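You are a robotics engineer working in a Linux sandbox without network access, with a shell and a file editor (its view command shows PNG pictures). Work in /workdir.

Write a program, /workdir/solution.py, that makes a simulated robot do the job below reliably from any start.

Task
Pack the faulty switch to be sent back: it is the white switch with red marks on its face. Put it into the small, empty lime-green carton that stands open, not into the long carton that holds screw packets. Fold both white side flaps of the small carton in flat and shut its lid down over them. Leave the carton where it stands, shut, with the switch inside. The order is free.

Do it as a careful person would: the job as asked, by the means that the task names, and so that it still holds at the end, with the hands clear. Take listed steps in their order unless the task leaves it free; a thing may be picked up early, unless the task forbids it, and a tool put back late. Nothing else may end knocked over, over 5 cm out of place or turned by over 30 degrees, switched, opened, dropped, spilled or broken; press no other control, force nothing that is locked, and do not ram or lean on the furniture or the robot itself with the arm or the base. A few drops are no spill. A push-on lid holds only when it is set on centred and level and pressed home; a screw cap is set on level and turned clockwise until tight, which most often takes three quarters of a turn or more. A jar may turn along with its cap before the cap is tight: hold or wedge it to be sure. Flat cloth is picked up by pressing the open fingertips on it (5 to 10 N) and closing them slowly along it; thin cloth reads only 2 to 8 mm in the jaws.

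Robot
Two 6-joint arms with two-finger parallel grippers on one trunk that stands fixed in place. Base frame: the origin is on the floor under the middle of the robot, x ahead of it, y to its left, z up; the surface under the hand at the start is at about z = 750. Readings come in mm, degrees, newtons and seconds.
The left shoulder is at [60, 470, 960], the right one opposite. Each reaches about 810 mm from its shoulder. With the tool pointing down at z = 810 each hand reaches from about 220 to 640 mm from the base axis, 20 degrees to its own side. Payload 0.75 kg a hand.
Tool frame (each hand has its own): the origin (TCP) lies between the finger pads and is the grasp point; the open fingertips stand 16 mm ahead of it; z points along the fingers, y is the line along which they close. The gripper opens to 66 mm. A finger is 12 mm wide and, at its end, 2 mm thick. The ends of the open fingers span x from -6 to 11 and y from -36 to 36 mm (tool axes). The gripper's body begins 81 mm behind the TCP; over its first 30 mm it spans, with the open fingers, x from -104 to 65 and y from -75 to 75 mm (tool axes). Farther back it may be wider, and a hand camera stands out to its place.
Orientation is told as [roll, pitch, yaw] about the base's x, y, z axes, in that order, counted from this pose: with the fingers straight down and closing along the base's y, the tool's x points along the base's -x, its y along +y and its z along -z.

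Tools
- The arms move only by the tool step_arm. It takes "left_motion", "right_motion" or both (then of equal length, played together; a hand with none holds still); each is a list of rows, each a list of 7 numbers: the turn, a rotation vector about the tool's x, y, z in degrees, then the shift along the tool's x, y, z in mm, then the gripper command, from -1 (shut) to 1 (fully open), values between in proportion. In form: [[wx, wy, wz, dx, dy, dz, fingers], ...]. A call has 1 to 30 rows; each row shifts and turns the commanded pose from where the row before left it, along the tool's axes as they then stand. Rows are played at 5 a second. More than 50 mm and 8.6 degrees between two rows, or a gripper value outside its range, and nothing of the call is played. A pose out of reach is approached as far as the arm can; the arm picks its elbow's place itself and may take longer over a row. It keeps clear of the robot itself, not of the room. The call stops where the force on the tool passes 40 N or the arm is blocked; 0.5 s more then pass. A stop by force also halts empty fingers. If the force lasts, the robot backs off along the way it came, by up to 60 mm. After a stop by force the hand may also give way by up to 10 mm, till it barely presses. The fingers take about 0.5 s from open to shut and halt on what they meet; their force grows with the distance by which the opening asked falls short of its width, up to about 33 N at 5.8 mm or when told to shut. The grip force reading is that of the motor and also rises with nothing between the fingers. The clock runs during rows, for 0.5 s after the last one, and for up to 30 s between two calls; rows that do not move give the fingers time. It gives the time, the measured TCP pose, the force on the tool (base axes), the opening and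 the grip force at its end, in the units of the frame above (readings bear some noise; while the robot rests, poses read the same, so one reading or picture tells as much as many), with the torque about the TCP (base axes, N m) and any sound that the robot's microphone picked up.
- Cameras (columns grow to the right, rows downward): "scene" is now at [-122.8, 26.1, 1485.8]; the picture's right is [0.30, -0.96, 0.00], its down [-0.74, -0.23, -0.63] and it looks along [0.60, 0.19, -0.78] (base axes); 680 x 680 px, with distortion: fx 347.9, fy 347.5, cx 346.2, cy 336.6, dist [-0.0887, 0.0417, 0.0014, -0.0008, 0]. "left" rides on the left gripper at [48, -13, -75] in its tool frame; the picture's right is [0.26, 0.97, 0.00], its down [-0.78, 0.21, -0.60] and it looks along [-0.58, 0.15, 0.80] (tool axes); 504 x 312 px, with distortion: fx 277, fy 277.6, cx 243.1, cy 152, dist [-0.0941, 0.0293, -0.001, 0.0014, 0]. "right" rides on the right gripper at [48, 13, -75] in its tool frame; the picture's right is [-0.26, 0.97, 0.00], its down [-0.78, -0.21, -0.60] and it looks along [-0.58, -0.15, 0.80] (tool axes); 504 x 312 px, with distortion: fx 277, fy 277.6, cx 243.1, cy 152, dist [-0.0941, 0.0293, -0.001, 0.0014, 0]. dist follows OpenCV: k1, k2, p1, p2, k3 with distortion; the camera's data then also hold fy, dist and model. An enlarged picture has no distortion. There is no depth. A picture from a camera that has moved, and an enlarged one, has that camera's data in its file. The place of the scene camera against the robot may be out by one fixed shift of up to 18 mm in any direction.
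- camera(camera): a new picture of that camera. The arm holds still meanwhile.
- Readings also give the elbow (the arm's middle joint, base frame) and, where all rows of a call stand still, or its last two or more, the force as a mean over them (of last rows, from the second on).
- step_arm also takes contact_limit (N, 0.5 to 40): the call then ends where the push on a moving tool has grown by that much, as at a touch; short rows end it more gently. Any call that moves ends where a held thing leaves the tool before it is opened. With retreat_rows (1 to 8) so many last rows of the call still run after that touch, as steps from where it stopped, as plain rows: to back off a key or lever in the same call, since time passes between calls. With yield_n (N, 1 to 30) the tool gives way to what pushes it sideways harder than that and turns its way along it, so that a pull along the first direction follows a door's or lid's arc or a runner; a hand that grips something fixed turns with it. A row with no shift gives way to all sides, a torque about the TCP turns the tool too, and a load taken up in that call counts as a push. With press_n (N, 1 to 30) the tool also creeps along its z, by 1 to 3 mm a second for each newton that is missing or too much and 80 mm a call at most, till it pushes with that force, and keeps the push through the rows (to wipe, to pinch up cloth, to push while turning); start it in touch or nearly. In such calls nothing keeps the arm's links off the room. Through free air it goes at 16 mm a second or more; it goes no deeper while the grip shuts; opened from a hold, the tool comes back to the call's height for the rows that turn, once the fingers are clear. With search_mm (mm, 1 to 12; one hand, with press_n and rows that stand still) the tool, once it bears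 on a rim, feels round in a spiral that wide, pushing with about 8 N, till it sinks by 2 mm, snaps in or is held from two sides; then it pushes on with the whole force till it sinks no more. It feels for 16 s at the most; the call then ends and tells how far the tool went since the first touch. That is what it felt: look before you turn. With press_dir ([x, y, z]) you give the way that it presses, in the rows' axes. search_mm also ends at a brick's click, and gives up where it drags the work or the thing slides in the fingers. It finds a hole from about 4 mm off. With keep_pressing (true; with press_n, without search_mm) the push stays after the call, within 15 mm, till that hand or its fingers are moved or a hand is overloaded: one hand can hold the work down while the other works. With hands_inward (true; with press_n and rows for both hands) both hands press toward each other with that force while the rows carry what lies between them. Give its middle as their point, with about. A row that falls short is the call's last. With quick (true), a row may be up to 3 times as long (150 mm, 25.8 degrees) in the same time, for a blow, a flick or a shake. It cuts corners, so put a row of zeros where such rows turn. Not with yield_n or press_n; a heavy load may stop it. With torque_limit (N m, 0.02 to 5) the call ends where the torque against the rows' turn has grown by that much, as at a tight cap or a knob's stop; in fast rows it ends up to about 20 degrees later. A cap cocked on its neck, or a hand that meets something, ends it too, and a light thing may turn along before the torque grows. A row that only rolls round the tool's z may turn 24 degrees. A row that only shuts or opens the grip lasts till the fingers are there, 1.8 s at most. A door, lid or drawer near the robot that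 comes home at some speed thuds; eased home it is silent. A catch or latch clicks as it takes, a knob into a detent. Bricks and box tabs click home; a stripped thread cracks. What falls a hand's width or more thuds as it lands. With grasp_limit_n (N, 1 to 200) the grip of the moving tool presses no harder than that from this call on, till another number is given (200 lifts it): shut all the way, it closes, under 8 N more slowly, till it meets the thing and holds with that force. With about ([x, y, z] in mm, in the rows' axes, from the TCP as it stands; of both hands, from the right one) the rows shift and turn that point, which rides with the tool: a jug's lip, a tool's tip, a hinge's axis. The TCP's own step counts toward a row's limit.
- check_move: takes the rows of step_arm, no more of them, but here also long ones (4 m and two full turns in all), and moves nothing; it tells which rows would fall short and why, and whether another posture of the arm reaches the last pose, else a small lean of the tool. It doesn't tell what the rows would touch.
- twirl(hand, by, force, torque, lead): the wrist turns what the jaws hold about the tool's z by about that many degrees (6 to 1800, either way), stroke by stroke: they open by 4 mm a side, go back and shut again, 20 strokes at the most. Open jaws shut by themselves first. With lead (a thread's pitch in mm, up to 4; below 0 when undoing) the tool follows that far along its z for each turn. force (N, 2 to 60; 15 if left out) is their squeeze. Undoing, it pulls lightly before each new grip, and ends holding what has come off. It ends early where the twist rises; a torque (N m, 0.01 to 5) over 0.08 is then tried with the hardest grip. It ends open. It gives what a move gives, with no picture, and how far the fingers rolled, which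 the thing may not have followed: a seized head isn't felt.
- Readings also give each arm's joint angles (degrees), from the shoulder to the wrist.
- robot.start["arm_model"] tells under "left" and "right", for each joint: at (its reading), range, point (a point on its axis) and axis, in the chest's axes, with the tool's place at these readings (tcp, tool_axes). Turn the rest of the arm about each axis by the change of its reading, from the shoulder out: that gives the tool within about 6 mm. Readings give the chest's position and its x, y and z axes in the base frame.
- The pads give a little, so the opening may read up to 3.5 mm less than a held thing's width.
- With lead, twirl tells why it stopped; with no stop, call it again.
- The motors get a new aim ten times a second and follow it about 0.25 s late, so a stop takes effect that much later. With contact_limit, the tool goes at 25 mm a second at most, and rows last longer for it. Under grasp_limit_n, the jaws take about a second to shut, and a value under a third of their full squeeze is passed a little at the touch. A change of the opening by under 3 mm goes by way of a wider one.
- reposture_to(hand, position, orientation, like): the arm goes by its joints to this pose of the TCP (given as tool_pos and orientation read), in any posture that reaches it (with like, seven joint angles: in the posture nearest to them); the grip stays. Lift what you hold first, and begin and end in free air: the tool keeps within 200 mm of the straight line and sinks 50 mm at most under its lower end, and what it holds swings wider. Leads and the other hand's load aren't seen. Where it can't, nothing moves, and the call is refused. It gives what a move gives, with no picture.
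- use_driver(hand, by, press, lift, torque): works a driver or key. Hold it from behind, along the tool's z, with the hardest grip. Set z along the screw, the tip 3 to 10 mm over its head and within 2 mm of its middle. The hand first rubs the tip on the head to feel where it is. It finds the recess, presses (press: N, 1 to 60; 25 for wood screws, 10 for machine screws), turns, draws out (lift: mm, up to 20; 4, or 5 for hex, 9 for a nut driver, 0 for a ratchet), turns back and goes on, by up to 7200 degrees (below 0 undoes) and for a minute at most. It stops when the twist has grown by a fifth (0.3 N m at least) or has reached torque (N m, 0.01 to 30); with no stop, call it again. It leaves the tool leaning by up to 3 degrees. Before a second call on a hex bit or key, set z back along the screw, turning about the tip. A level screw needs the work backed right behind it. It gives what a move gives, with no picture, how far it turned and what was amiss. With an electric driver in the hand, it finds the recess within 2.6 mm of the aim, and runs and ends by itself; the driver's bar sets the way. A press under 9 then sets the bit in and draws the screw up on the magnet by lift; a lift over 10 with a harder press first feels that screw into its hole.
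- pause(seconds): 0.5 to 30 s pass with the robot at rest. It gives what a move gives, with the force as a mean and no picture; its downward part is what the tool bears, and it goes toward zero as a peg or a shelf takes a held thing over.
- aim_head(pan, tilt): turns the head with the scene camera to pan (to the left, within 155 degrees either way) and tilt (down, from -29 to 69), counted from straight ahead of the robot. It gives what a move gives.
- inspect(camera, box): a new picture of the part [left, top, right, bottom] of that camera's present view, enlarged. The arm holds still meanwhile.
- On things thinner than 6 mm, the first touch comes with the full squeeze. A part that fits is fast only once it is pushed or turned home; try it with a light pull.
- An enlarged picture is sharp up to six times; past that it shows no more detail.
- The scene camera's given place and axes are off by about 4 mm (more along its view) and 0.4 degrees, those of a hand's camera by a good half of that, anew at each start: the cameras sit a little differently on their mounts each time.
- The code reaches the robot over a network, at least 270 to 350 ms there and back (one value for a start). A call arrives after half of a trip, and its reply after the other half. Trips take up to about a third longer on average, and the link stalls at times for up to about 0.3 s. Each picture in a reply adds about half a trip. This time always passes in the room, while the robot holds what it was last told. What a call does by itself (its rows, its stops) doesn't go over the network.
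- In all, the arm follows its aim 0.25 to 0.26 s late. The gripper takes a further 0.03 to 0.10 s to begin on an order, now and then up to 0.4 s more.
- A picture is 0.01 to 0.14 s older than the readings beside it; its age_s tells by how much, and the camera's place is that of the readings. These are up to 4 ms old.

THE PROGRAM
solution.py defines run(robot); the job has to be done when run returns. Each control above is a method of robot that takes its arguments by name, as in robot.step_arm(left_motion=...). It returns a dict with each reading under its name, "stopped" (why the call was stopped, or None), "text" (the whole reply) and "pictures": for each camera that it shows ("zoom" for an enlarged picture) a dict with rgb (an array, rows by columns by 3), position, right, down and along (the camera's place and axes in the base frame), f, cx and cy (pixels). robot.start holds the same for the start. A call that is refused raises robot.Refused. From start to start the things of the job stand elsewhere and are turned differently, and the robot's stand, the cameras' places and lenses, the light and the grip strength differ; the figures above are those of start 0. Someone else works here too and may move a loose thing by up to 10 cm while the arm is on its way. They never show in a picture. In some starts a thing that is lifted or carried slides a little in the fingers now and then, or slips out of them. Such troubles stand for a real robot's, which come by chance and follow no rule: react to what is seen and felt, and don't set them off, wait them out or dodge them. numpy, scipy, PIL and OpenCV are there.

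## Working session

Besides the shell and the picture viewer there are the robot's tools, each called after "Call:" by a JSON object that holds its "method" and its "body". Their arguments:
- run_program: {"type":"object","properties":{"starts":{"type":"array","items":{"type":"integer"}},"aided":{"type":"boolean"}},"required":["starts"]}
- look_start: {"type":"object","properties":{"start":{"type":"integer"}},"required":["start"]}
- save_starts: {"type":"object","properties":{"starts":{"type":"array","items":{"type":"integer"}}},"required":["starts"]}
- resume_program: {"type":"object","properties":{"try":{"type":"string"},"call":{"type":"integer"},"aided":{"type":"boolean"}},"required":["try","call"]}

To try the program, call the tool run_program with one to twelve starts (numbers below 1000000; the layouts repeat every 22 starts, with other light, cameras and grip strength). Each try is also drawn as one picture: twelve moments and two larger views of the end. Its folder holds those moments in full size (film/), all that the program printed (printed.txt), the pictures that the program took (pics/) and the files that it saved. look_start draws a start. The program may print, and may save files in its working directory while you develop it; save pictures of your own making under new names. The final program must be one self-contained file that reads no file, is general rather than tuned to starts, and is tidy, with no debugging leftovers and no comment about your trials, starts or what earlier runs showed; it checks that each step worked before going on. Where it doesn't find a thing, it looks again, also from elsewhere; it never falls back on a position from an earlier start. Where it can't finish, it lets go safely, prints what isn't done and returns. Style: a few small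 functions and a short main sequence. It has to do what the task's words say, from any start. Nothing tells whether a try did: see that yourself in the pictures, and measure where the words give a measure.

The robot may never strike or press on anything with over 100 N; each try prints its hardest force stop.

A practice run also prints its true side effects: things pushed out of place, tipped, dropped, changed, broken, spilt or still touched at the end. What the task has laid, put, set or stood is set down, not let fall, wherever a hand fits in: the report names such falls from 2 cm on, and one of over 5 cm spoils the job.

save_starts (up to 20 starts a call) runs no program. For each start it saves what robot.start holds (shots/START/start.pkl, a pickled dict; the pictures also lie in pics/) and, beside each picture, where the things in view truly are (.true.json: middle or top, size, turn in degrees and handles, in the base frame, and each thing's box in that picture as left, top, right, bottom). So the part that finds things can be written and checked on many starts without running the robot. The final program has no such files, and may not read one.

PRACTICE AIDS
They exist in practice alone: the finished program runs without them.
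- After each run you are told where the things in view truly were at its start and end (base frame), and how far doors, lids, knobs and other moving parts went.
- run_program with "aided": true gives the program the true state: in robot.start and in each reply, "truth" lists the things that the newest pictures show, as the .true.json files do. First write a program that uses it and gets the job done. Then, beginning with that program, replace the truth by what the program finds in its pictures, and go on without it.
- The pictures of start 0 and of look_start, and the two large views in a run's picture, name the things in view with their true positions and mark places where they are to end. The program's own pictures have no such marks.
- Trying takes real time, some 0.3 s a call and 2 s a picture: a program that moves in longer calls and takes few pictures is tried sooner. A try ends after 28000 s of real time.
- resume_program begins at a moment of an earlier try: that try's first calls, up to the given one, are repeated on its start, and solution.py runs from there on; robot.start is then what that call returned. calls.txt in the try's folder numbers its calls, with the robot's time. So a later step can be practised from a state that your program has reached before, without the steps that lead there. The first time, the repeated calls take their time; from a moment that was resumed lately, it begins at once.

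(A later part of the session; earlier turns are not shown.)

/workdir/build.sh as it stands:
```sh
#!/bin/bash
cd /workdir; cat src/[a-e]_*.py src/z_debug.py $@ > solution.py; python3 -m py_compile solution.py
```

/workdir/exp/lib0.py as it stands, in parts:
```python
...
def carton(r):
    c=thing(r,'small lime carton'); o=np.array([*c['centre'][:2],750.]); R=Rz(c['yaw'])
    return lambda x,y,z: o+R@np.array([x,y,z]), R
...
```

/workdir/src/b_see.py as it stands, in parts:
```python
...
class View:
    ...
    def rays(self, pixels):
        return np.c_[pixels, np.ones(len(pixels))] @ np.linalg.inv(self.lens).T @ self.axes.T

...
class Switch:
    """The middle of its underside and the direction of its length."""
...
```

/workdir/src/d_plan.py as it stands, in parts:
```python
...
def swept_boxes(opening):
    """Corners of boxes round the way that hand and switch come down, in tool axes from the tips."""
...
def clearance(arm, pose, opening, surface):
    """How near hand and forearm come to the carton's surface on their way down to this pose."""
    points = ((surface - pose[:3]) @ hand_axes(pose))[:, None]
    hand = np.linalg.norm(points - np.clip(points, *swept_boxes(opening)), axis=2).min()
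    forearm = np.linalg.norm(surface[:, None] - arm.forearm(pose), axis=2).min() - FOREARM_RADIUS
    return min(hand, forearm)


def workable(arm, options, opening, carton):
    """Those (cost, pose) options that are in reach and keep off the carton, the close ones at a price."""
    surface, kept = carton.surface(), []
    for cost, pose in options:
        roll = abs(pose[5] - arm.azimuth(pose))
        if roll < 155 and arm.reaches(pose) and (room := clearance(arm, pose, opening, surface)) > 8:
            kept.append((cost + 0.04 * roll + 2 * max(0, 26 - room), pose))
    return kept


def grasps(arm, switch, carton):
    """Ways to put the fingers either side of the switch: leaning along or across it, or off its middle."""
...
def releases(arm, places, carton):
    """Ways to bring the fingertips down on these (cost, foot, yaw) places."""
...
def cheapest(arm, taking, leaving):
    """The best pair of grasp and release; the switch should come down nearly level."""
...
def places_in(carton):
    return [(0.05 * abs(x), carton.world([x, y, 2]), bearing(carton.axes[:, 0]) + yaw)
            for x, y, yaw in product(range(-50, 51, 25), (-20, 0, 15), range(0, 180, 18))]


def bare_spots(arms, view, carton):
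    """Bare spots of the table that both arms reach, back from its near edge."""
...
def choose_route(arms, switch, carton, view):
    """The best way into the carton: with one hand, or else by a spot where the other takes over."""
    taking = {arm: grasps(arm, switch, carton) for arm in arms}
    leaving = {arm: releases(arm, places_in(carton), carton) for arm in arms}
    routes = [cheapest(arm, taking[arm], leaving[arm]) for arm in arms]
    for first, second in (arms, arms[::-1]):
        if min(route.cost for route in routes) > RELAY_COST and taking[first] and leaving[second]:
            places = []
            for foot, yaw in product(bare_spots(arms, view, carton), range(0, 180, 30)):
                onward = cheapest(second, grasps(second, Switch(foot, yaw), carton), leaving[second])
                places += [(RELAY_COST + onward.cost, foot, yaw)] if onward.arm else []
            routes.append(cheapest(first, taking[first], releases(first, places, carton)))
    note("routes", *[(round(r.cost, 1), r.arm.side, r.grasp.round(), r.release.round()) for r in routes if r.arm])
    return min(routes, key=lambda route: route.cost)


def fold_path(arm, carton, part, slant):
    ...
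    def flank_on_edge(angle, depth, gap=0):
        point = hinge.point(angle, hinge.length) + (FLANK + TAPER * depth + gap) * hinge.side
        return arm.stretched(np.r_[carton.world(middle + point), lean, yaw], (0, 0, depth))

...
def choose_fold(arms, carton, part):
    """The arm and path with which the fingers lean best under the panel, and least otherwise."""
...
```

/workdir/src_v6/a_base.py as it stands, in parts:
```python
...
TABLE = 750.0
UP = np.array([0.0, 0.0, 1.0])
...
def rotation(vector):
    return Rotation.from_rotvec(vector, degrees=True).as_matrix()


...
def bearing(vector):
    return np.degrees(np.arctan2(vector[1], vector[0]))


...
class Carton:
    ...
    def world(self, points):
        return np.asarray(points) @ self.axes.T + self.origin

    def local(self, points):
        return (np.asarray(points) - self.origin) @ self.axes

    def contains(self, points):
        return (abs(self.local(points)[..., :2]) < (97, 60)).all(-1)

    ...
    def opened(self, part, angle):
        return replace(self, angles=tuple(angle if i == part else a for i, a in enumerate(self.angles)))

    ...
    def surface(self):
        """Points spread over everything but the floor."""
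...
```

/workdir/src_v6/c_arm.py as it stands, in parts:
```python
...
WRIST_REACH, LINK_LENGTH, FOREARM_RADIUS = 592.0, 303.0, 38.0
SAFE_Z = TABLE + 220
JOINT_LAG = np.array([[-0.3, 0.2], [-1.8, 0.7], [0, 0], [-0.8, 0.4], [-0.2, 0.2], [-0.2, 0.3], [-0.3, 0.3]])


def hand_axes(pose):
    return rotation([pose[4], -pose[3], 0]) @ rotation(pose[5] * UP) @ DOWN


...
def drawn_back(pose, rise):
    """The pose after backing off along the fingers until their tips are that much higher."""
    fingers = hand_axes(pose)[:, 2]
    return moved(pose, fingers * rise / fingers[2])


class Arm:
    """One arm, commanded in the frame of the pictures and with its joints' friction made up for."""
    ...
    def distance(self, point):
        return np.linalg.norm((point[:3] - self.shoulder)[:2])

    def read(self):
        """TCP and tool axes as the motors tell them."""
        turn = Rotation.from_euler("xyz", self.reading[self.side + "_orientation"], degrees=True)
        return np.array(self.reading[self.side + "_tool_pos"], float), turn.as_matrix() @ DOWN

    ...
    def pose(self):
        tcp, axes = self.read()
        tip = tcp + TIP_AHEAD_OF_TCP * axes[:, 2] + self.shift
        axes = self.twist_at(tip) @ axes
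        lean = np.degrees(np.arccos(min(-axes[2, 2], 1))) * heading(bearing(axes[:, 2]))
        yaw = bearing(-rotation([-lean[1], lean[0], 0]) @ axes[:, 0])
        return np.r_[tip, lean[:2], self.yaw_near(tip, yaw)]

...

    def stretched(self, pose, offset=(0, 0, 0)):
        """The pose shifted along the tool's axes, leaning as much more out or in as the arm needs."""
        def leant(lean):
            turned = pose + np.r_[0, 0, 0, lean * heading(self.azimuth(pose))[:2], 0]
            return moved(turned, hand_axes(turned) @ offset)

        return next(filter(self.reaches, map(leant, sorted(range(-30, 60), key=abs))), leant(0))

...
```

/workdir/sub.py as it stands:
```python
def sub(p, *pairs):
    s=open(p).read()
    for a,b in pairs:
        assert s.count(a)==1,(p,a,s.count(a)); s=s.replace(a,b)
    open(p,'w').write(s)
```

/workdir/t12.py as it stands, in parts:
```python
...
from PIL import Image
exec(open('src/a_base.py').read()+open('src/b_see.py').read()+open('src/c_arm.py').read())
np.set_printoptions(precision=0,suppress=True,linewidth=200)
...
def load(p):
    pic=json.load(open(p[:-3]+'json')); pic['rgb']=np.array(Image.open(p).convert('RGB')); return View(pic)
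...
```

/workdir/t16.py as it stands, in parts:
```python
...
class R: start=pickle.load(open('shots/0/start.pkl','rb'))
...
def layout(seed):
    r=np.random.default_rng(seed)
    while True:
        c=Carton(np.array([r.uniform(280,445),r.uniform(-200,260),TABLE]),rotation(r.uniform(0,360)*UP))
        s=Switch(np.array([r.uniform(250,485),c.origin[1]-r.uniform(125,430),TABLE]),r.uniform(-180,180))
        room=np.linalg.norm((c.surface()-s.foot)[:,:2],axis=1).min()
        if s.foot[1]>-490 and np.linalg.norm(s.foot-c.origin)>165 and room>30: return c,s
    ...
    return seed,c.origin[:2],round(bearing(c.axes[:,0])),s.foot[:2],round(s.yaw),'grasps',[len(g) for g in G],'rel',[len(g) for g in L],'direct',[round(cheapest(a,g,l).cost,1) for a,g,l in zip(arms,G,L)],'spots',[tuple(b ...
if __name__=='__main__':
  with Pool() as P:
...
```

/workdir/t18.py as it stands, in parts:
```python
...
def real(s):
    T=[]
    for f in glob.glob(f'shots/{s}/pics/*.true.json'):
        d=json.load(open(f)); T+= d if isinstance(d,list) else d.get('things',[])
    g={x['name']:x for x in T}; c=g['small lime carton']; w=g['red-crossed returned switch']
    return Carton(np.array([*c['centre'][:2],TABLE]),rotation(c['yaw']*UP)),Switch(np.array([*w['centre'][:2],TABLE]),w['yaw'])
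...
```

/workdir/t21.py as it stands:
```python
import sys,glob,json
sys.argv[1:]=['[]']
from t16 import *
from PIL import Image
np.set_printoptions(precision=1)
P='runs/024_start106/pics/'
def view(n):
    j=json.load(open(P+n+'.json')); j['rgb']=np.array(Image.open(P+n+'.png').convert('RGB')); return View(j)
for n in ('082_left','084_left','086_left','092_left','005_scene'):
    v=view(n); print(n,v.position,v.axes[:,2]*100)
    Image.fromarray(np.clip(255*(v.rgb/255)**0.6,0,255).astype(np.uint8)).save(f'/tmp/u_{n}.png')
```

View /tmp/m.png

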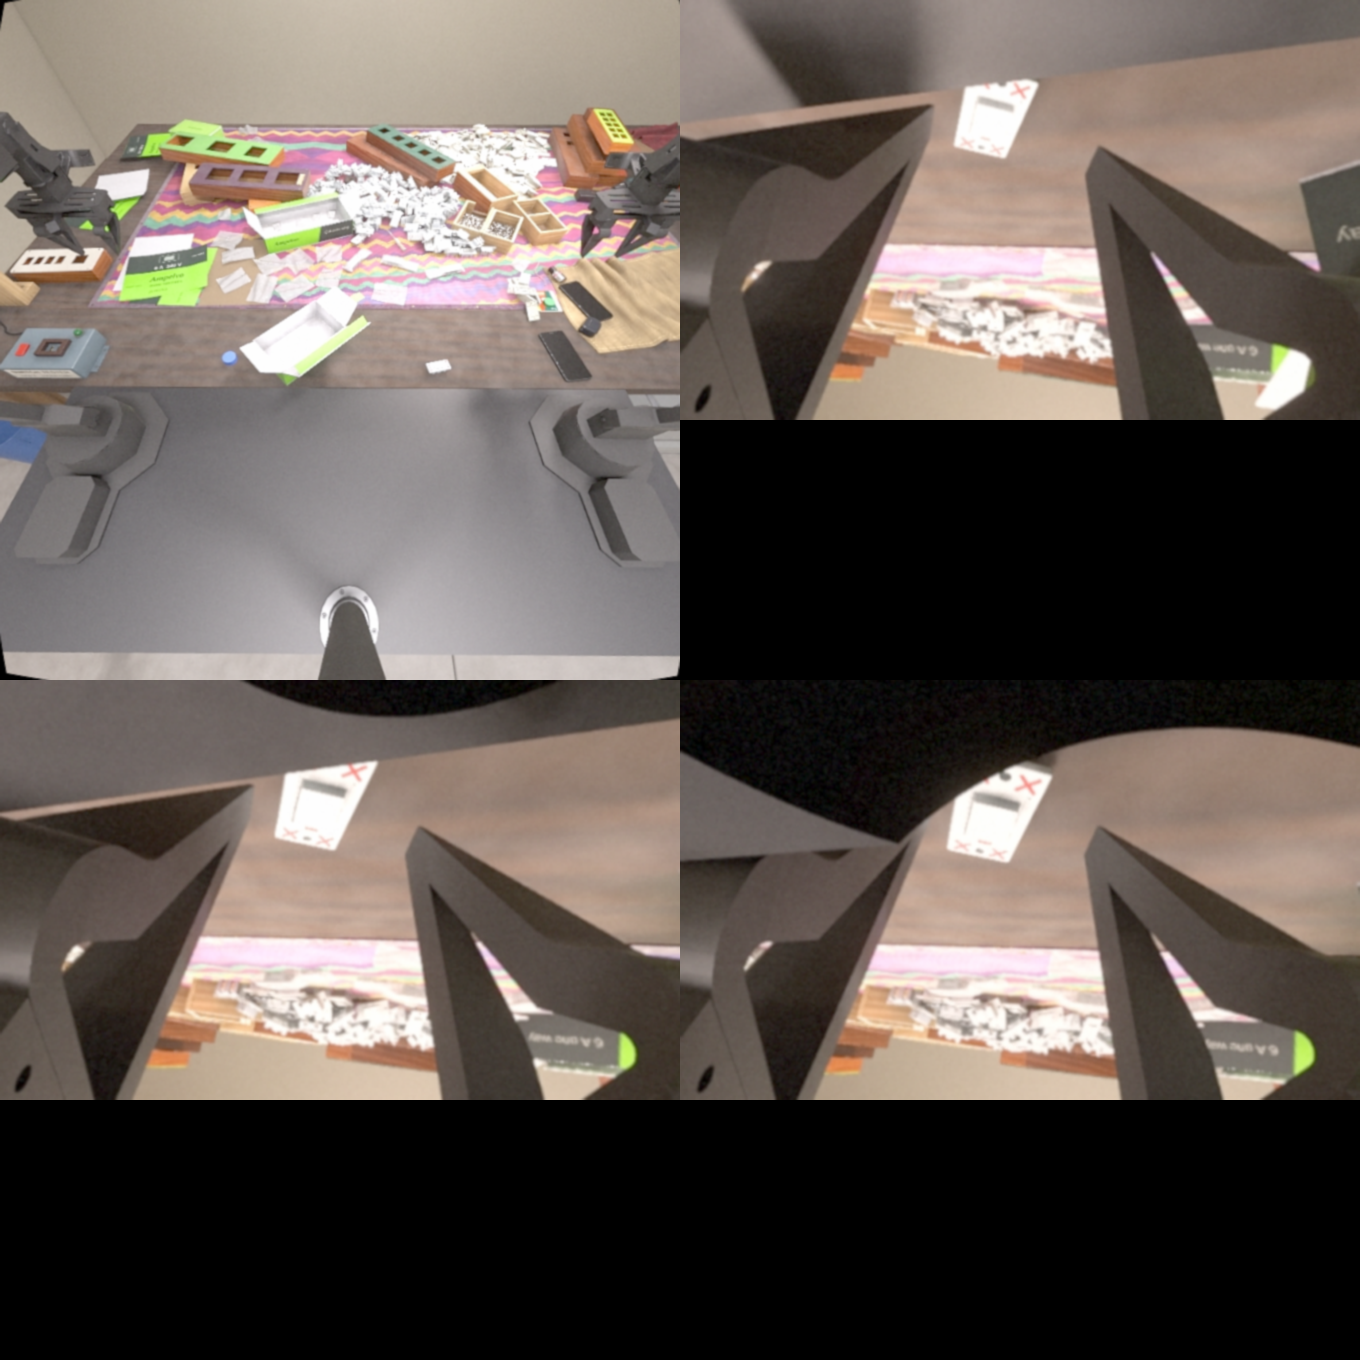

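```bash
cd /workdir && grep "^sight left" runs/024_start106/log.txt; grep "^fit 2 " runs/024_start106/log.txt | cut -c1-90; cat >> t21.py <<'EOF'
def line(v,pix):
    r=v.rays(np.array(pix,float)); n=np.cross(r[0],r[1]); n/=np.linalg.norm(n)
    d=r.mean(0); return v.position,n,[round(float(v.position[0]+(z-v.position[2])*(-n[2]/n[0])),1) for z in (850,840,830,820,810,800,790)]
print(line(view('082_left'),[(0,89),(504,27)]))
print(line(view('084_left'),[(0,98),(504,27)]))
print(line(view('005_scene'),[(200,389),(500,389)]))
print(line(view('005_scene'),[(200,653),(500,654)]))
st=R.start
print(st['arm_model']['left'])
EOF
python3 t21.py | tail -5; grep -h "short\|keeps clear\|itself" runs/02*/log.txt | head; python3 - <<'EOF'
import re
s=open('/workdir/runs/024_start106/calls.txt').read().split('\n')
print('\n'.join(l[:200] for l in s[80:96]))
EOF
```

```text
sight left [ 3.5 -7.2  2.1] [-0.1 -1.8  0.1]
sight left [  3.3 -12.    7.6] [ 1.1 -0.5  0.5]
sight left [ 4.4 -9.8 -0.7] [ 1.3 -2.4  0.1]
fit 2 171.31710330313007 [345.5 118.4 759.8] 132.3 [130.  130.3 130.1] [171. 171. 170.]
(array([151.1, -76.6, 873.6]), array([ 0.7, -0. ,  0.7]), [173.8, 183.4, 193.0, 202.6, 212.2, 221.8, 231.4])
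(array([170.2, -88.1, 853.5]), array([ 0.7, -0. ,  0.7]), [173.7, 183.6, 193.5, 203.4, 213.3, 223.1, 233.0])
(array([-123.9,    0.1, 1479.8]), array([-0.9, -0. , -0.4]), [177.8, 182.6, 187.4, 192.2, 196.9, 201.7, 206.5])
(array([-123.9,    0.1, 1479.8]), array([-1. ,  0. ,  0.2]), [-235.2, -237.0, -238.7, -240.5, -242.3, -244.0, -245.8])
{'at': [5.72, -19.96, 0.0, 106.32, -0.08, 94.17, 5.58], 'range': [[-175.0, 175.0], [-104.0, 70.0], [0.0, 0.0], [2.0, 178.0], [-175.0, 175.0], [-105.0, 126.0], [-175.0, 175.0]], 'point': [[60.0, 470.0, -48.0], [60.0, 470.0, 0.0], [60.0, 470.0, 0.0], [13.8, 474.6, 302.3], [212.4, 454.7, 315.0], [311.7, 444.8, 321.3], [310.8, 445.0, 216.6]], 'axis': [[0.0, 0.0, -1.0], [0.0996, 0.995, 0.0], [0.0, 0.0, 0.0], [0.0996, 0.995, 0.0], [-0.993, 0.0994, -0.0634], [0.0995, 0.995, 0.0014], [0.0091, -0.0023, 1.0]], 'slides': [False, False, False, False, False, False, False], 'tcp': [310.0, 445.3, 121.6], 'tool_axes': [[-1.0, 0.0015, 0.0083], [0.0015, 1.0, 0.0023], [-0.0083, 0.0023, -1.0]]}
81 162.8 s step_arm
82 164.8 s step_arm
83 168.2 s step_arm
84 172.7 s step_arm
85 173.1 s inspect
86 175.5 s step_arm
87 177.8 s step_arm
88 178.9 s step_arm
89 179.9 s step_arm
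90 181.0 s step_arm
91 182.2 s step_arm
92 183.3 s step_arm
93 184.3 s step_arm
94 185.5 s step_arm
95 186.6 s step_arm
96 187.7 s step_arm
```

```bash
cd /workdir && cat > t22.py <<'EOF'
import sys,glob,json
seeds=eval(sys.argv[1]); sys.argv[1]='[]'
from t16 import *
def real(s):
    T=[]
    for f in glob.glob(f'shots/{s}/pics/*.true.json'):
        d=json.load(open(f)); T+= d if isinstance(d,list) else d.get('things',[])
    g={x['name']:x for x in T}; c=g['small lime carton']; w=g['red-crossed returned switch']
    return Carton(np.array([*c['centre'][:2],TABLE]),rotation(c['yaw']*UP)),Switch(np.array([*w['centre'][:2],TABLE]),w['yaw'])
PL=np.array(list(product(np.arange(100,181,10.),np.arange(-620,621,10.),[840.])))
def room(pose,op,n=7):
    pts=((PL-pose[:3])@hand_axes(pose))[:,None]; lo,hi=swept_boxes(op)
    d=np.linalg.norm(pts-np.clip(pts,lo[:n],hi[:n]),axis=2); return round(d.min()),int(d.min(0).argmin())
def one(seed):
    c,s=real(int(seed)) if isinstance(seed,str) else layout(seed); arms=[Arm(R,x) for x in ('right','left')]
    out=[]
    for p in range(3):
        a,path=choose_fold(arms,c,p); r=[room(q,0) for q in path]
        if min(r)[0]<30: out.append((p,a.side,path[0],r[:3]))
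    return repr(seed),c.origin[:2],round(bearing(c.axes[:,0])),*out
if __name__=='__main__':
  with Pool() as P:
    for x in P.imap(one,seeds):
        if len(x)>3: print(*x,flush=True)
EOF
time timeout 560 python3 t22.py '[str(i) for i in range(22)]' | sed 's/np.float64//g;s/array//g'; awk '/^fit 1[0-9] /{n++} /fold/' runs/023_start98/log.txt | head -8 | cut -c1-130
```

```text
'3' [363.  37.] 15 (0, 'left', ([ 197.,   -2.,  831.,   12.,    3., -165.]), [(3, 0), (18, 0), (28, 0)])
'5' [320. -58.] 107 (2, 'right', ([ 165., -105.,  862.,   19.,    6.,   17.]), [(18, 0), (30, 0), (48, 0)])
'7' [331. -34.] 32 (0, 'right', ([ 188., -117.,  832.,   17.,   11.,   32.]), [(0, 0), (5, 0), (14, 0)])
'8' [368. 114.] 115 (2, 'left', ([ 215.,   43.,  859.,   11.,    5., -155.]), [(27, 0), (46, 0), (69, 0)])
'10' [360.  81.] -3 (0, 'left', ([195.,  95., 832.,  20.,  -1.,  -3.]), [(0, 0), (16, 0), (27, 0)])
'12' [370. -39.] 12 (0, 'right', ([207., -69., 832.,  20.,   4.,  12.]), [(10, 0), (22, 1), (35, 1)])
'14' [355. 253.] -39 (0, 'left', ([222., 366., 830.,   4.,  -5., -39.]), [(22, 1), (35, 1), (46, 1)])
'15' [322.  18.] 64 (2, 'left', ([177.,  89., 862.,  18.,  -9., -26.]), [(18, 0), (30, 0), (49, 0)])
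'18' [338. 123.] 133 (1, 'left', ([222., 241., 832.,  14., -15., -47.]), [(16, 1), (28, 1), (38, 1)]) (2, 'left', ([ 215.,    8.,  859.,    9.,    8., -137.]), [(26, 0), (43, 0), (64, 0)])
'19' [ 358. -120.] 33 (0, 'right', ([ 217., -206.,  832.,   17.,   11.,   33.]), [(13, 1), (25, 1), (37, 1)])
'20' [340.  50.] 112 (2, 'left', ([ 183.,  -13.,  859.,   11.,    4., -158.]), [(17, 0), (30, 0), (52, 0)])
'21' [307. -93.] 70 (2, 'right', ([148., -35., 859.,  11.,  -4., 160.]), [(17, 0), (30, 0), (49, 0)])
play l 134.7 travel<fold [177  86 898  21  -1  -3] err [ 0.5 -0.7  1.8] Fz 7.1 gap 0.0   
play l 144.9 fold<persist [202  86 832  21  -1  -3] err [1.5 1.1 1.1] Fz 5.9 gap 0.0   
play l 146.7 fold<persist [224  85 852  20   0  -3] err [ 0.3  0.8 -0.7] Fz -9.2 gap 0.0   
play l 148.7 fold<persist [247  83 868  20  -1  -3] err [-0.5  0.3  0.2] Fz -7.6 gap 0.0   
play l 150.6 fold<persist [273  82 861  15  -1  -3] err [ 0.4  0.4 -0.4] Fz 0.6 gap 0.0   
play l 152.6 fold<persist [291  80 849  10  -1  -3] err [-0.5 -0.2 -0.3] Fz -0.3 gap 0.0   
play l 154.8 fold<persist [305  79 832   4   0  -3] err [ 0.4 -0.5  0.8] Fz 1.9 gap 0.0   
play l 156.1 fold<persist [307  79 823   2   0  -3] err [-0.2 -0.2  0.5] Fz 1.1 gap 0.0   
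real	0m5.498s
user	0m10.073s
sys	0m0.103s
```

```bash
cd /workdir && for d in runs/022_start95 runs/022_start91 runs/023_start100 runs/024_start107; do echo $d; grep "fold" $d/log.txt | grep -v "sight" | head -5 | cut -c1-130; done; grep -l "" runs/*/log.txt >/dev/null; grep -h "" runs/024_start106/calls.txt | head -3; ls runs/024_start106
```

```text
runs/022_start95
play r 108.5 travel<fold [ 189 -124  897   17   11   33] err [-0.9 -3.9  0.4] Fz 7.0 gap 0.0   
play r 109.8 travel<fold [ 191 -120  895   17   10   32] err [ 1.  -0.4 -1.1] Fz 0.1 gap 0.0   
play r 112.7 fold<persist [ 211 -109  831   17   10   32] err [ 1.4 -1.6 -0.8] Fz 6.9 gap 0.0   
play r 114.5 fold<persist [230 -96 852  17  10  32] err [ 1.4 -0.7 -0.9] Fz -9.5 gap 0.0   
play r 116.3 fold<persist [248 -83 866  17  11  32] err [-1.  -0.7 -1.8] Fz 0.1 gap 0.0   
runs/022_start91
play l 116.1 travel<fold [ 187   -9  894   12    3 -166] err [-5.5 -0.1 -1.2] Fz 5.1 gap 0.0   
play l 117.3 travel<fold [ 192   -8  892   12    3 -165] err [-0.9  0.6 -2.4] Fz -2.1 gap 0.0   
play l 124.5 fold<persist [ 210   -5  829   12    4 -165] err [ 4.1  0.6 -0.8] Fz 5.8 gap 0.0   
play l 126.3 fold<persist [ 231    0  849   12    4 -165] err [ 0.7 -1.1 -3.7] Fz -8.4 gap 0.0   
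play l 128.2 fold<persist [ 255    6  867   12    3 -165] err [ 0.7 -1.7 -0.6] Fz -8.0 gap 0.0   
runs/023_start100
play r 130.6 travel<fold [183 -63 897  20   5  13] err [-2.2 -0.7  0.4] Fz 5.2 gap 0.0   
play r 138.6 fold<persist [209 -57 832  20   5  13] err [1.4 0.1 0.6] Fz 6.5 gap 0.0   
play r 140.6 fold<persist [231 -52 852  20   4  13] err [ 1.1  0.3 -0.6] Fz -9.7 gap 0.0   
play r 142.5 fold<persist [255 -47 868  20   4  13] err [ 0.6 -0.4 -0.2] Fz 0.4 gap 0.0   
play r 144.5 fold<persist [278 -41 861  15   4  13] err [0.2 0.5 0.2] Fz 0.2 gap 0.0   
runs/024_start107
play r 118.5 travel<fold [ 206 -219  902   18   11   34] err [0.5 1.1 5.2] Fz 7.8 gap 0.0   
play r 119.7 travel<fold [ 206 -219  896   17   11   33] err [ 1.3  0.8 -0.5] Fz 6.1 gap 0.0   
play r 122.6 fold<persist [ 226 -207  832   17   11   33] err [ 1.4  0.1 -0. ] Fz 6.9 gap 0.0   
play r 124.4 fold<persist [ 249 -194  853   17   11   33] err [ 1.1 -2.2  0.1] Fz -10.2 gap 0.0   
play r 126.3 fold<persist [ 267 -180  867   17   11   33] err [-0.3 -0.8 -0.5] Fz -1.4 gap 0.0   
1 4.3 s step_arm
2 7.0 s step_arm
3 8.4 s aim_head
calls.txt
film
film.png
fit01.png
fit02.png
fit03.png
fit04.png
fit05.png
fit06.png
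fit07.png
fit08.png
fit09.png
fit10.png
fit11.png
fit12.png
fit13.png
fit14.png
fit15.png
fit16.png
fit17.png
fit18.png
fit19.png
fit20.png
fit21.png
fit22.png
fit23.png
log.txt
pics
printed.txt
solution.py
```

```bash
cd /workdir && cp -r src src_v7 && python3 - <<'EOF'
from sub import sub
sub('src/c_arm.py',
 ('SAFE_Z = TABLE + 220\n','SAFE_Z = TABLE + 220\nPLATE_FRONT, PLATE_TOP = 180.0, 840.0\n'),
 ('''    def stretched(self, pose''','''    def plate(self):
        """Points along the front of the plate that the arms stand on."""
        x = PLATE_FRONT + self.shift[0]
        return np.array(list(product((x - 40, x), range(-620, 621, 20), [PLATE_TOP])))

    def over_plate(self, pose):
        """The pose, drawn back if it would put the fingertips down beside that plate."""
        beside = pose[0] < PLATE_FRONT + self.shift[0] + 30
        return drawn_back(pose, beside * max(0, PLATE_TOP + 7 - pose[2]))

    def stretched(self, pose'''))
sub('src/d_plan.py',
 ('"""How near hand and forearm come to the carton\'s surface on their way down to this pose."""','"""How near hand and forearm come to these points on their way down to this pose."""'),
 ('"""Those (cost, pose) options that are in reach and keep off the carton, the close ones at a price."""','"""Those (cost, pose) options that are in reach and keep off carton and plate, the close ones at a price."""'),
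 ('surface, kept = carton.surface(), []','surface, kept = np.vstack([carton.surface(), arm.plate()]), []'),
 ('return arm.stretched(np.r_[carton.world(middle + point), lean, yaw], (0, 0, depth))','return arm.over_plate(arm.stretched(np.r_[carton.world(middle + point), lean, yaw], (0, 0, depth)))'))
EOF
time timeout 570 python3 t18.py '[str(i) for i in range(22)]' | sed 's/np.float64//g'
```

```text
'0' [394. 218.] 76 [292. -86.] 30.2 left [292. -87. 754.  -1.  -5.  73.] [388. 194. 757.  -6.  -8. -14.] 9
'1' [375.  59.] -76 [ 438. -184.] 36.0 right [ 438. -183.  754.   -2.    4.  -64.] [375.  59. 757.   5.   9. 194.] 11
'2' [ 360. -111.] -75 [ 254. -483.] 38.9 right [ 252. -482.  754.   -9.    5.  150.] [ 360. -111.  755.   10.    1.   15.] 9
'3' [363.  37.] 15 [ 371. -246.] 29.0 right [ 371. -246.  754.    0.    0.   74.] [363.  37. 755.   0.   0. -75.] 10
'4' [389. -19.] -35 [ 357. -210.] 32.5 right [ 359. -210.  754.   10.   -1.   -6.] [389. -19. 755.   6.   8.  55.] 10
'5' [320. -58.] 107 [ 306. -291.] 43.7 right [ 307. -289.  754.    4.    9. -114.] [320. -58. 758.  -8.   5.  17.] 13
'6' [284. 105.] -101 [420. -26.] 102.9 right [418. -22. 754.  -9.  21.  83.] [284. 105. 761.   9.   4. -11.] 21
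'7' [331. -34.] 32 [ 401. -210.] 29.7 right [ 401. -210.  754.    0.    0.  -37.] [331. -34. 755.   0.   0. -58.] 11
'8' [368. 114.] 115 [ 399. -169.] 166.8 right [ 399. -169.  754.    0.    0.   26.] [ 305. -100.  759.   -4.   20.    0.] 16
'9' [411. 244.] -165 [383.  56.] 107.2 left [386.  63. 754.  16.  33. -97.] [415. 230. 761.   4. -20. 105.] 30
'10' [360.  81.] -3 [ 436. -199.] 34.1 right [ 436. -198.  754.    0.    5.   85.] [360.  81. 757.   5.   9.  87.] 12
'11' [ 308. -158.] -88 [ 359. -444.] 27.6 right [ 359. -444.  754.    0.    0.   12.] [ 308. -158.  755.    0.    0.  182.] 9
'12' [370. -39.] 12 [ 372. -448.] 27.9 right [ 372. -448.  754.    0.    0.   -8.] [370. -39. 755.   0.   0. -78.] 11
'13' [ 437. -191.] 67 [ 455. -357.] inf None None None 9
'14' [355. 253.] -39 [ 447. -154.] 79.0 right [ 447. -154.  754.    0.    0.   11.] [283.   0. 753.   0.   0.  90.] 37
'15' [322.  18.] 64 [ 387. -189.] 26.8 right [ 387. -189.  754.    0.    0.   70.] [322.  18. 755.   0.   0. -26.] 13
'16' [300. 152.] -86 [349. -99.] 105.8 left [ 356.  -90.  754.    8.  -10. -120.] [ 300.  152.  757.    0.    0. -176.] 22
'17' [308. -44.] -83 [ 333. -470.] 30.2 right [ 333. -470.  754.    0.    0.   74.] [308. -44. 755.   0.   0. 187.] 13
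'18' [338. 123.] 133 [ 273. -228.] 175.3 right [ 272. -228.  754.   -8.   -2.  103.] [ 294. -125.  756.   -2.   10.    0.] 14
'19' [ 358. -120.] 33 [ 481. -346.] 27.3 right [ 481. -346.  754.    0.    0.   39.] [ 358. -120.  755.    0.    0.  -57.] 9
'20' [340.  50.] 112 [ 377. -164.] 52.8 right [ 378. -160.  754.    4.   19. -103.] [340.  50. 762.  -9.   5.  22.] 12
'21' [307. -93.] 70 [ 297. -282.] 59.3 right [ 296. -279.  754.   -6.   19.  108.] [307. -93. 760.  -8.   5. 160.] 34
real	3m1.925s
user	5m31.588s
sys	0m0.169s
```

```bash
cd /workdir && cat > t23.py <<'EOF'
import sys
sys.argv[1:]=['[]']
from t22 import *
def one(seed):
    c,s=real(seed); r,l=arms=[Arm(R,x) for x in ('right','left')]
    L=releases(l,places_in(c),c); G=grasps(r,s,c); out=[]
    B=[np.array([x,y,TABLE]) for x in (280,305,330,355,380) for y in (-175,-150,-125,-100,-75)]
    surf=c.surface()
    for foot in B:
        rm=np.linalg.norm((surf-foot)[:,:2],axis=1).min()
        if rm<40 or l.distance(foot)>715: continue
        for yaw in range(0,180,15):
            on=cheapest(l,grasps(l,Switch(foot,yaw),c),L)
            if on.arm:
                f=cheapest(r,G,releases(r,[(0,foot,yaw)],c))
                out.append((round(on.cost+f.cost) if f.arm else 999,foot[:2],yaw,round(rm),round(on.cost),on.grasp,round(clearance(l,on.grasp,46,surf)),round(clearance(l,on.grasp,46,l.plate()))))
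    out.sort(key=lambda x:x[0])
    return seed,[b[:2] for b in bare_spots(arms,V(),c)],out[:10]
with Pool() as P:
    for s,B,o in P.imap(one,[8,18]):
        print(s,*B)
        for x in o: print('  ',*x)
EOF
time timeout 570 python3 t23.py
```

```text
8 [ 305. -150.] [ 305. -125.] [330. -75.] [ 305. -100.] [ 330. -100.] [ 330. -125.] [ 330. -150.] [ 305. -175.]
   105 [ 280. -125.] 15 87 94 [ 282. -127.  754.   13.   -9.   15.] 20 10
   107 [ 280. -125.] 0 87 94 [ 283. -126.  754.   15.   -8.    0.] 10 11
   107 [ 280. -125.] 30 87 95 [ 270. -133.  754.    2.  -13.   30.] 11 18
   109 [ 280. -100.] 15 62 91 [ 282. -101.  754.   12.   -5.   15.] 8 13
   110 [ 280. -100.] 30 62 89 [ 282. -100.  754.   13.   -2.   30.] 9 13
   112 [ 305. -100.] 15 67 93 [ 309. -100.  754.   21.   -3.   15.] 15 14
   117 [ 305. -100.] 0 67 95 [ 310. -100.  754.   25.    0.    0.] 10 8
   122 [ 305. -100.] 30 67 101 [ 308. -101.  754.   19.   -3.   30.] 11 20
   124 [ 305. -125.] 0 91 112 [ 297. -126.  754.   20.   -8.    0.] 10 14
   146 [305. -75.] 15 44 94 [297. -77. 754.  19.   5.  15.] 14 12
18 [ 269. -100.] [ 269. -125.] [ 269. -150.] [ 269. -175.] [ 294. -175.] [ 294. -150.] [ 294. -125.] [ 369. -100.]
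   118 [ 280. -125.] 0 79 91 [ 283. -126.  754.   15.   -8.    0.] 12 11
   123 [ 280. -125.] 15 79 93 [ 282. -127.  754.   13.   -9.   15.] 13 10
   132 [ 305. -100.] 0 52 93 [ 310. -100.  754.   25.    0.    0.] 11 8
   135 [ 305. -125.] 0 77 105 [ 297. -126.  754.   20.   -8.    0.] 13 14
real	0m39.447s
user	1m14.014s
sys	0m0.104s
```

```bash
cd /workdir && cat > t24.py <<'EOF'
import sys
seeds=eval(sys.argv[1]); sys.argv[1]='[]'
from t22 import *
def one(a):
    seed,part=a
    c,s=real(int(seed)) if isinstance(seed,str) else layout(seed); arms=[Arm(R,x) for x in ('right','left')]; t=time.time()
    near=int(c.local(s.foot)[0]>0)
    if part is not None: c=c.opened(part,0)
    rt=choose_route(arms,s,c,V())
    return repr(seed),'flap',part,'near',near,round(rt.cost,1),rt.arm and rt.arm.side,rt.grasp,rt.release,round(time.time()-t)
with Pool() as P:
    for x in P.imap(one,list(product(seeds,(0,1)))): print(*x,flush=True)
EOF
time timeout 570 python3 t24.py '["8","18","6","9","16","13"]'| sed 's/np.float64//g'
```

```text
real	0m0.710s
user	0m0.605s
sys	0m0.103s
```

```bash
cd /workdir && time timeout 570 python3 t24.py '["8","18","6","9","16","13"]' 2>&1 | sed 's/np.float64//g' | tail -20; head -5 t22.py
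```

```text
import sys,glob,json
seeds=eval(sys.argv[1]); sys.argv[1]='[]'
from t16 import *
def real(s):
    T=[]
real	0m0.528s
user	0m0.463s
sys	0m0.076s
```

```bash
cd /workdir && sed -i 's/^seeds=eval/SEEDS=eval/; s/product(seeds/product(SEEDS/' t24.py && time timeout 570 python3 t24.py '["8","18","6","9","16","13"]' 2>&1 | sed 's/np.float64//g' | tail -20
```

```text
'8' flap 0 near 0 175.4 right [ 399. -169.  754.    0.    0.   26.] [ 305. -100.  759.   -4.   20.    0.] 14
'8' flap 1 near 0 177.7 right [ 399. -169.  754.    0.    0.   26.] [ 305. -100.  759.   -4.   20.    0.] 16
'18' flap 0 near 0 132.4 right [ 272. -226.  754.   -6.    9.  103.] [444.   0. 754.  -1.  10. 120.] 20
'18' flap 1 near 0 186.4 right [ 272. -228.  754.   -8.   -2.  103.] [ 294. -125.  756.   -2.   10.    0.] 15
'6' flap 0 near 1 118.8 right [418. -22. 754.  -9.  21.  83.] [294.  78. 763.   9.   4.  79.] 15
'6' flap 1 near 1 160.9 right [419. -31. 754.   4.  35. -97.] [249. -75. 759. -27.  13.   0.] 24
'9' flap 0 near 1 122.8 left [383.  49. 754.   7.  24. -97.] [387. 238. 765.   0.   0.  15.] 27
'9' flap 1 near 1 111.7 left [386.  63. 754.  16.  33. -97.] [439. 236. 761.   5. -19. 105.] 27
'16' flap 0 near 1 115.0 left [ 356.  -90.  754.    8.  -10. -120.] [302. 127. 757.   0.   0.  94.] 21
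'16' flap 1 near 1 67.7 left [ 348. -103.  754.   -7.  -19. -120.] [298. 177. 759.  10.  -1.   4.] 29
'13' flap 0 near 0 87.9 right [ 448. -361.  754.   17.   10.   29.] [ 457. -145.  760.    1.   10.   67.] 6
'13' flap 1 near 0 inf None None None 8
real	1m55.747s
user	3m41.916s
sys	0m0.156s
```

```bash
cd /workdir && python3 - <<'EOF'
from sub import sub
sub('src/d_plan.py',('range(0, 180, 30)):','range(0, 180, 15)):'))
EOF
cat > t25.py <<'EOF'
import sys
SEEDS=eval(sys.argv[1]); sys.argv[1]='[]'
from t22 import *
def one(seed):
    c,s=real(int(seed)) if isinstance(seed,str) else layout(seed); arms=[Arm(R,x) for x in ('right','left')]; t=time.time()
    rt=choose_route(arms,s,c,V()); out=[]
    if rt.arm and not c.contains(rt.release[:3]):
        o=[a for a in arms if a is not rt.arm][0]; L=releases(o,places_in(c),c)
        for d in ((0,0),(7,0),(-7,0),(0,7),(0,-7)):
            on=cheapest(o,grasps(o,Switch(np.r_[rt.release[:2]+d,TABLE],rt.release[5]),c),L)
            out.append(on.arm and (round(on.cost),round(clearance(o,on.grasp,46,c.surface())),round(clearance(o,on.grasp,46,o.plate()))))
    return repr(seed),round(rt.cost,1),rt.arm and rt.arm.side,rt.release,out,round(time.time()-t)
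with Pool() as P:
    for x in P.imap(one,SEEDS): print(*x,flush=True)
EOF
time timeout 570 python3 t25.py '["8","18","16","14",52,93,100,133,159,160]' 2>&1 | sed 's/np.float64//g' | tail -20
```

```text
'8' 162.3 right [ 305. -100.  757.   -4.   20.   15.] [(93, 15, 14), (102, 19, 16), (93, 17, 14), (105, 8, 14), (105, 13, 12)] 26
'18' 175.3 right [ 294. -125.  756.   -2.   10.    0.] [(96, 12, 15), (110, 16, 10), (102, 18, 8), (102, 9, 15), (105, 11, 12)] 29
'16' 101.7 right [ 301. -100.  753.   -8.    5.  135.] [(39, 24, 40), (38, 24, 47), (40, 23, 33), (49, 25, 49), (54, 24, 31)] 45
'14' 79.0 right [283.   0. 753.   0.   0.  90.] [(27, 115, 28), (27, 111, 35), (35, 116, 28), (27, 110, 28), (27, 120, 28)] 73
52 inf None None [] 24
93 166.6 right [ 305. -125.  758.   12.   16.  -15.] [(93, 16, 14), (102, 10, 17), (86, 12, 16), (88, 17, 13), (95, 16, 13)] 28
100 186.7 right [ 305. -125.  760.   -3.   20.    0.] [(106, 23, 14), (106, 22, 14), (93, 23, 14), (96, 14, 13), (103, 15, 20)] 24
133 158.3 right [ 305. -150.  756.    6.    8.  -45.] [(92, 8, 15), (103, 14, 10), (87, 13, 17), (94, 13, 11), (101, 13, 10)] 17
159 169.7 right [ 305. -125.  758.   12.   16.  -30.] [(96, 14, 13), None, (95, 9, 12), (106, 8, 16), (95, 10, 16)] 20
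160 inf None None [] 16
real	2m36.197s
user	4m59.098s
sys	0m0.155s
```

```bash
cd /workdir && ./build.sh
```

```text
(no output)
```

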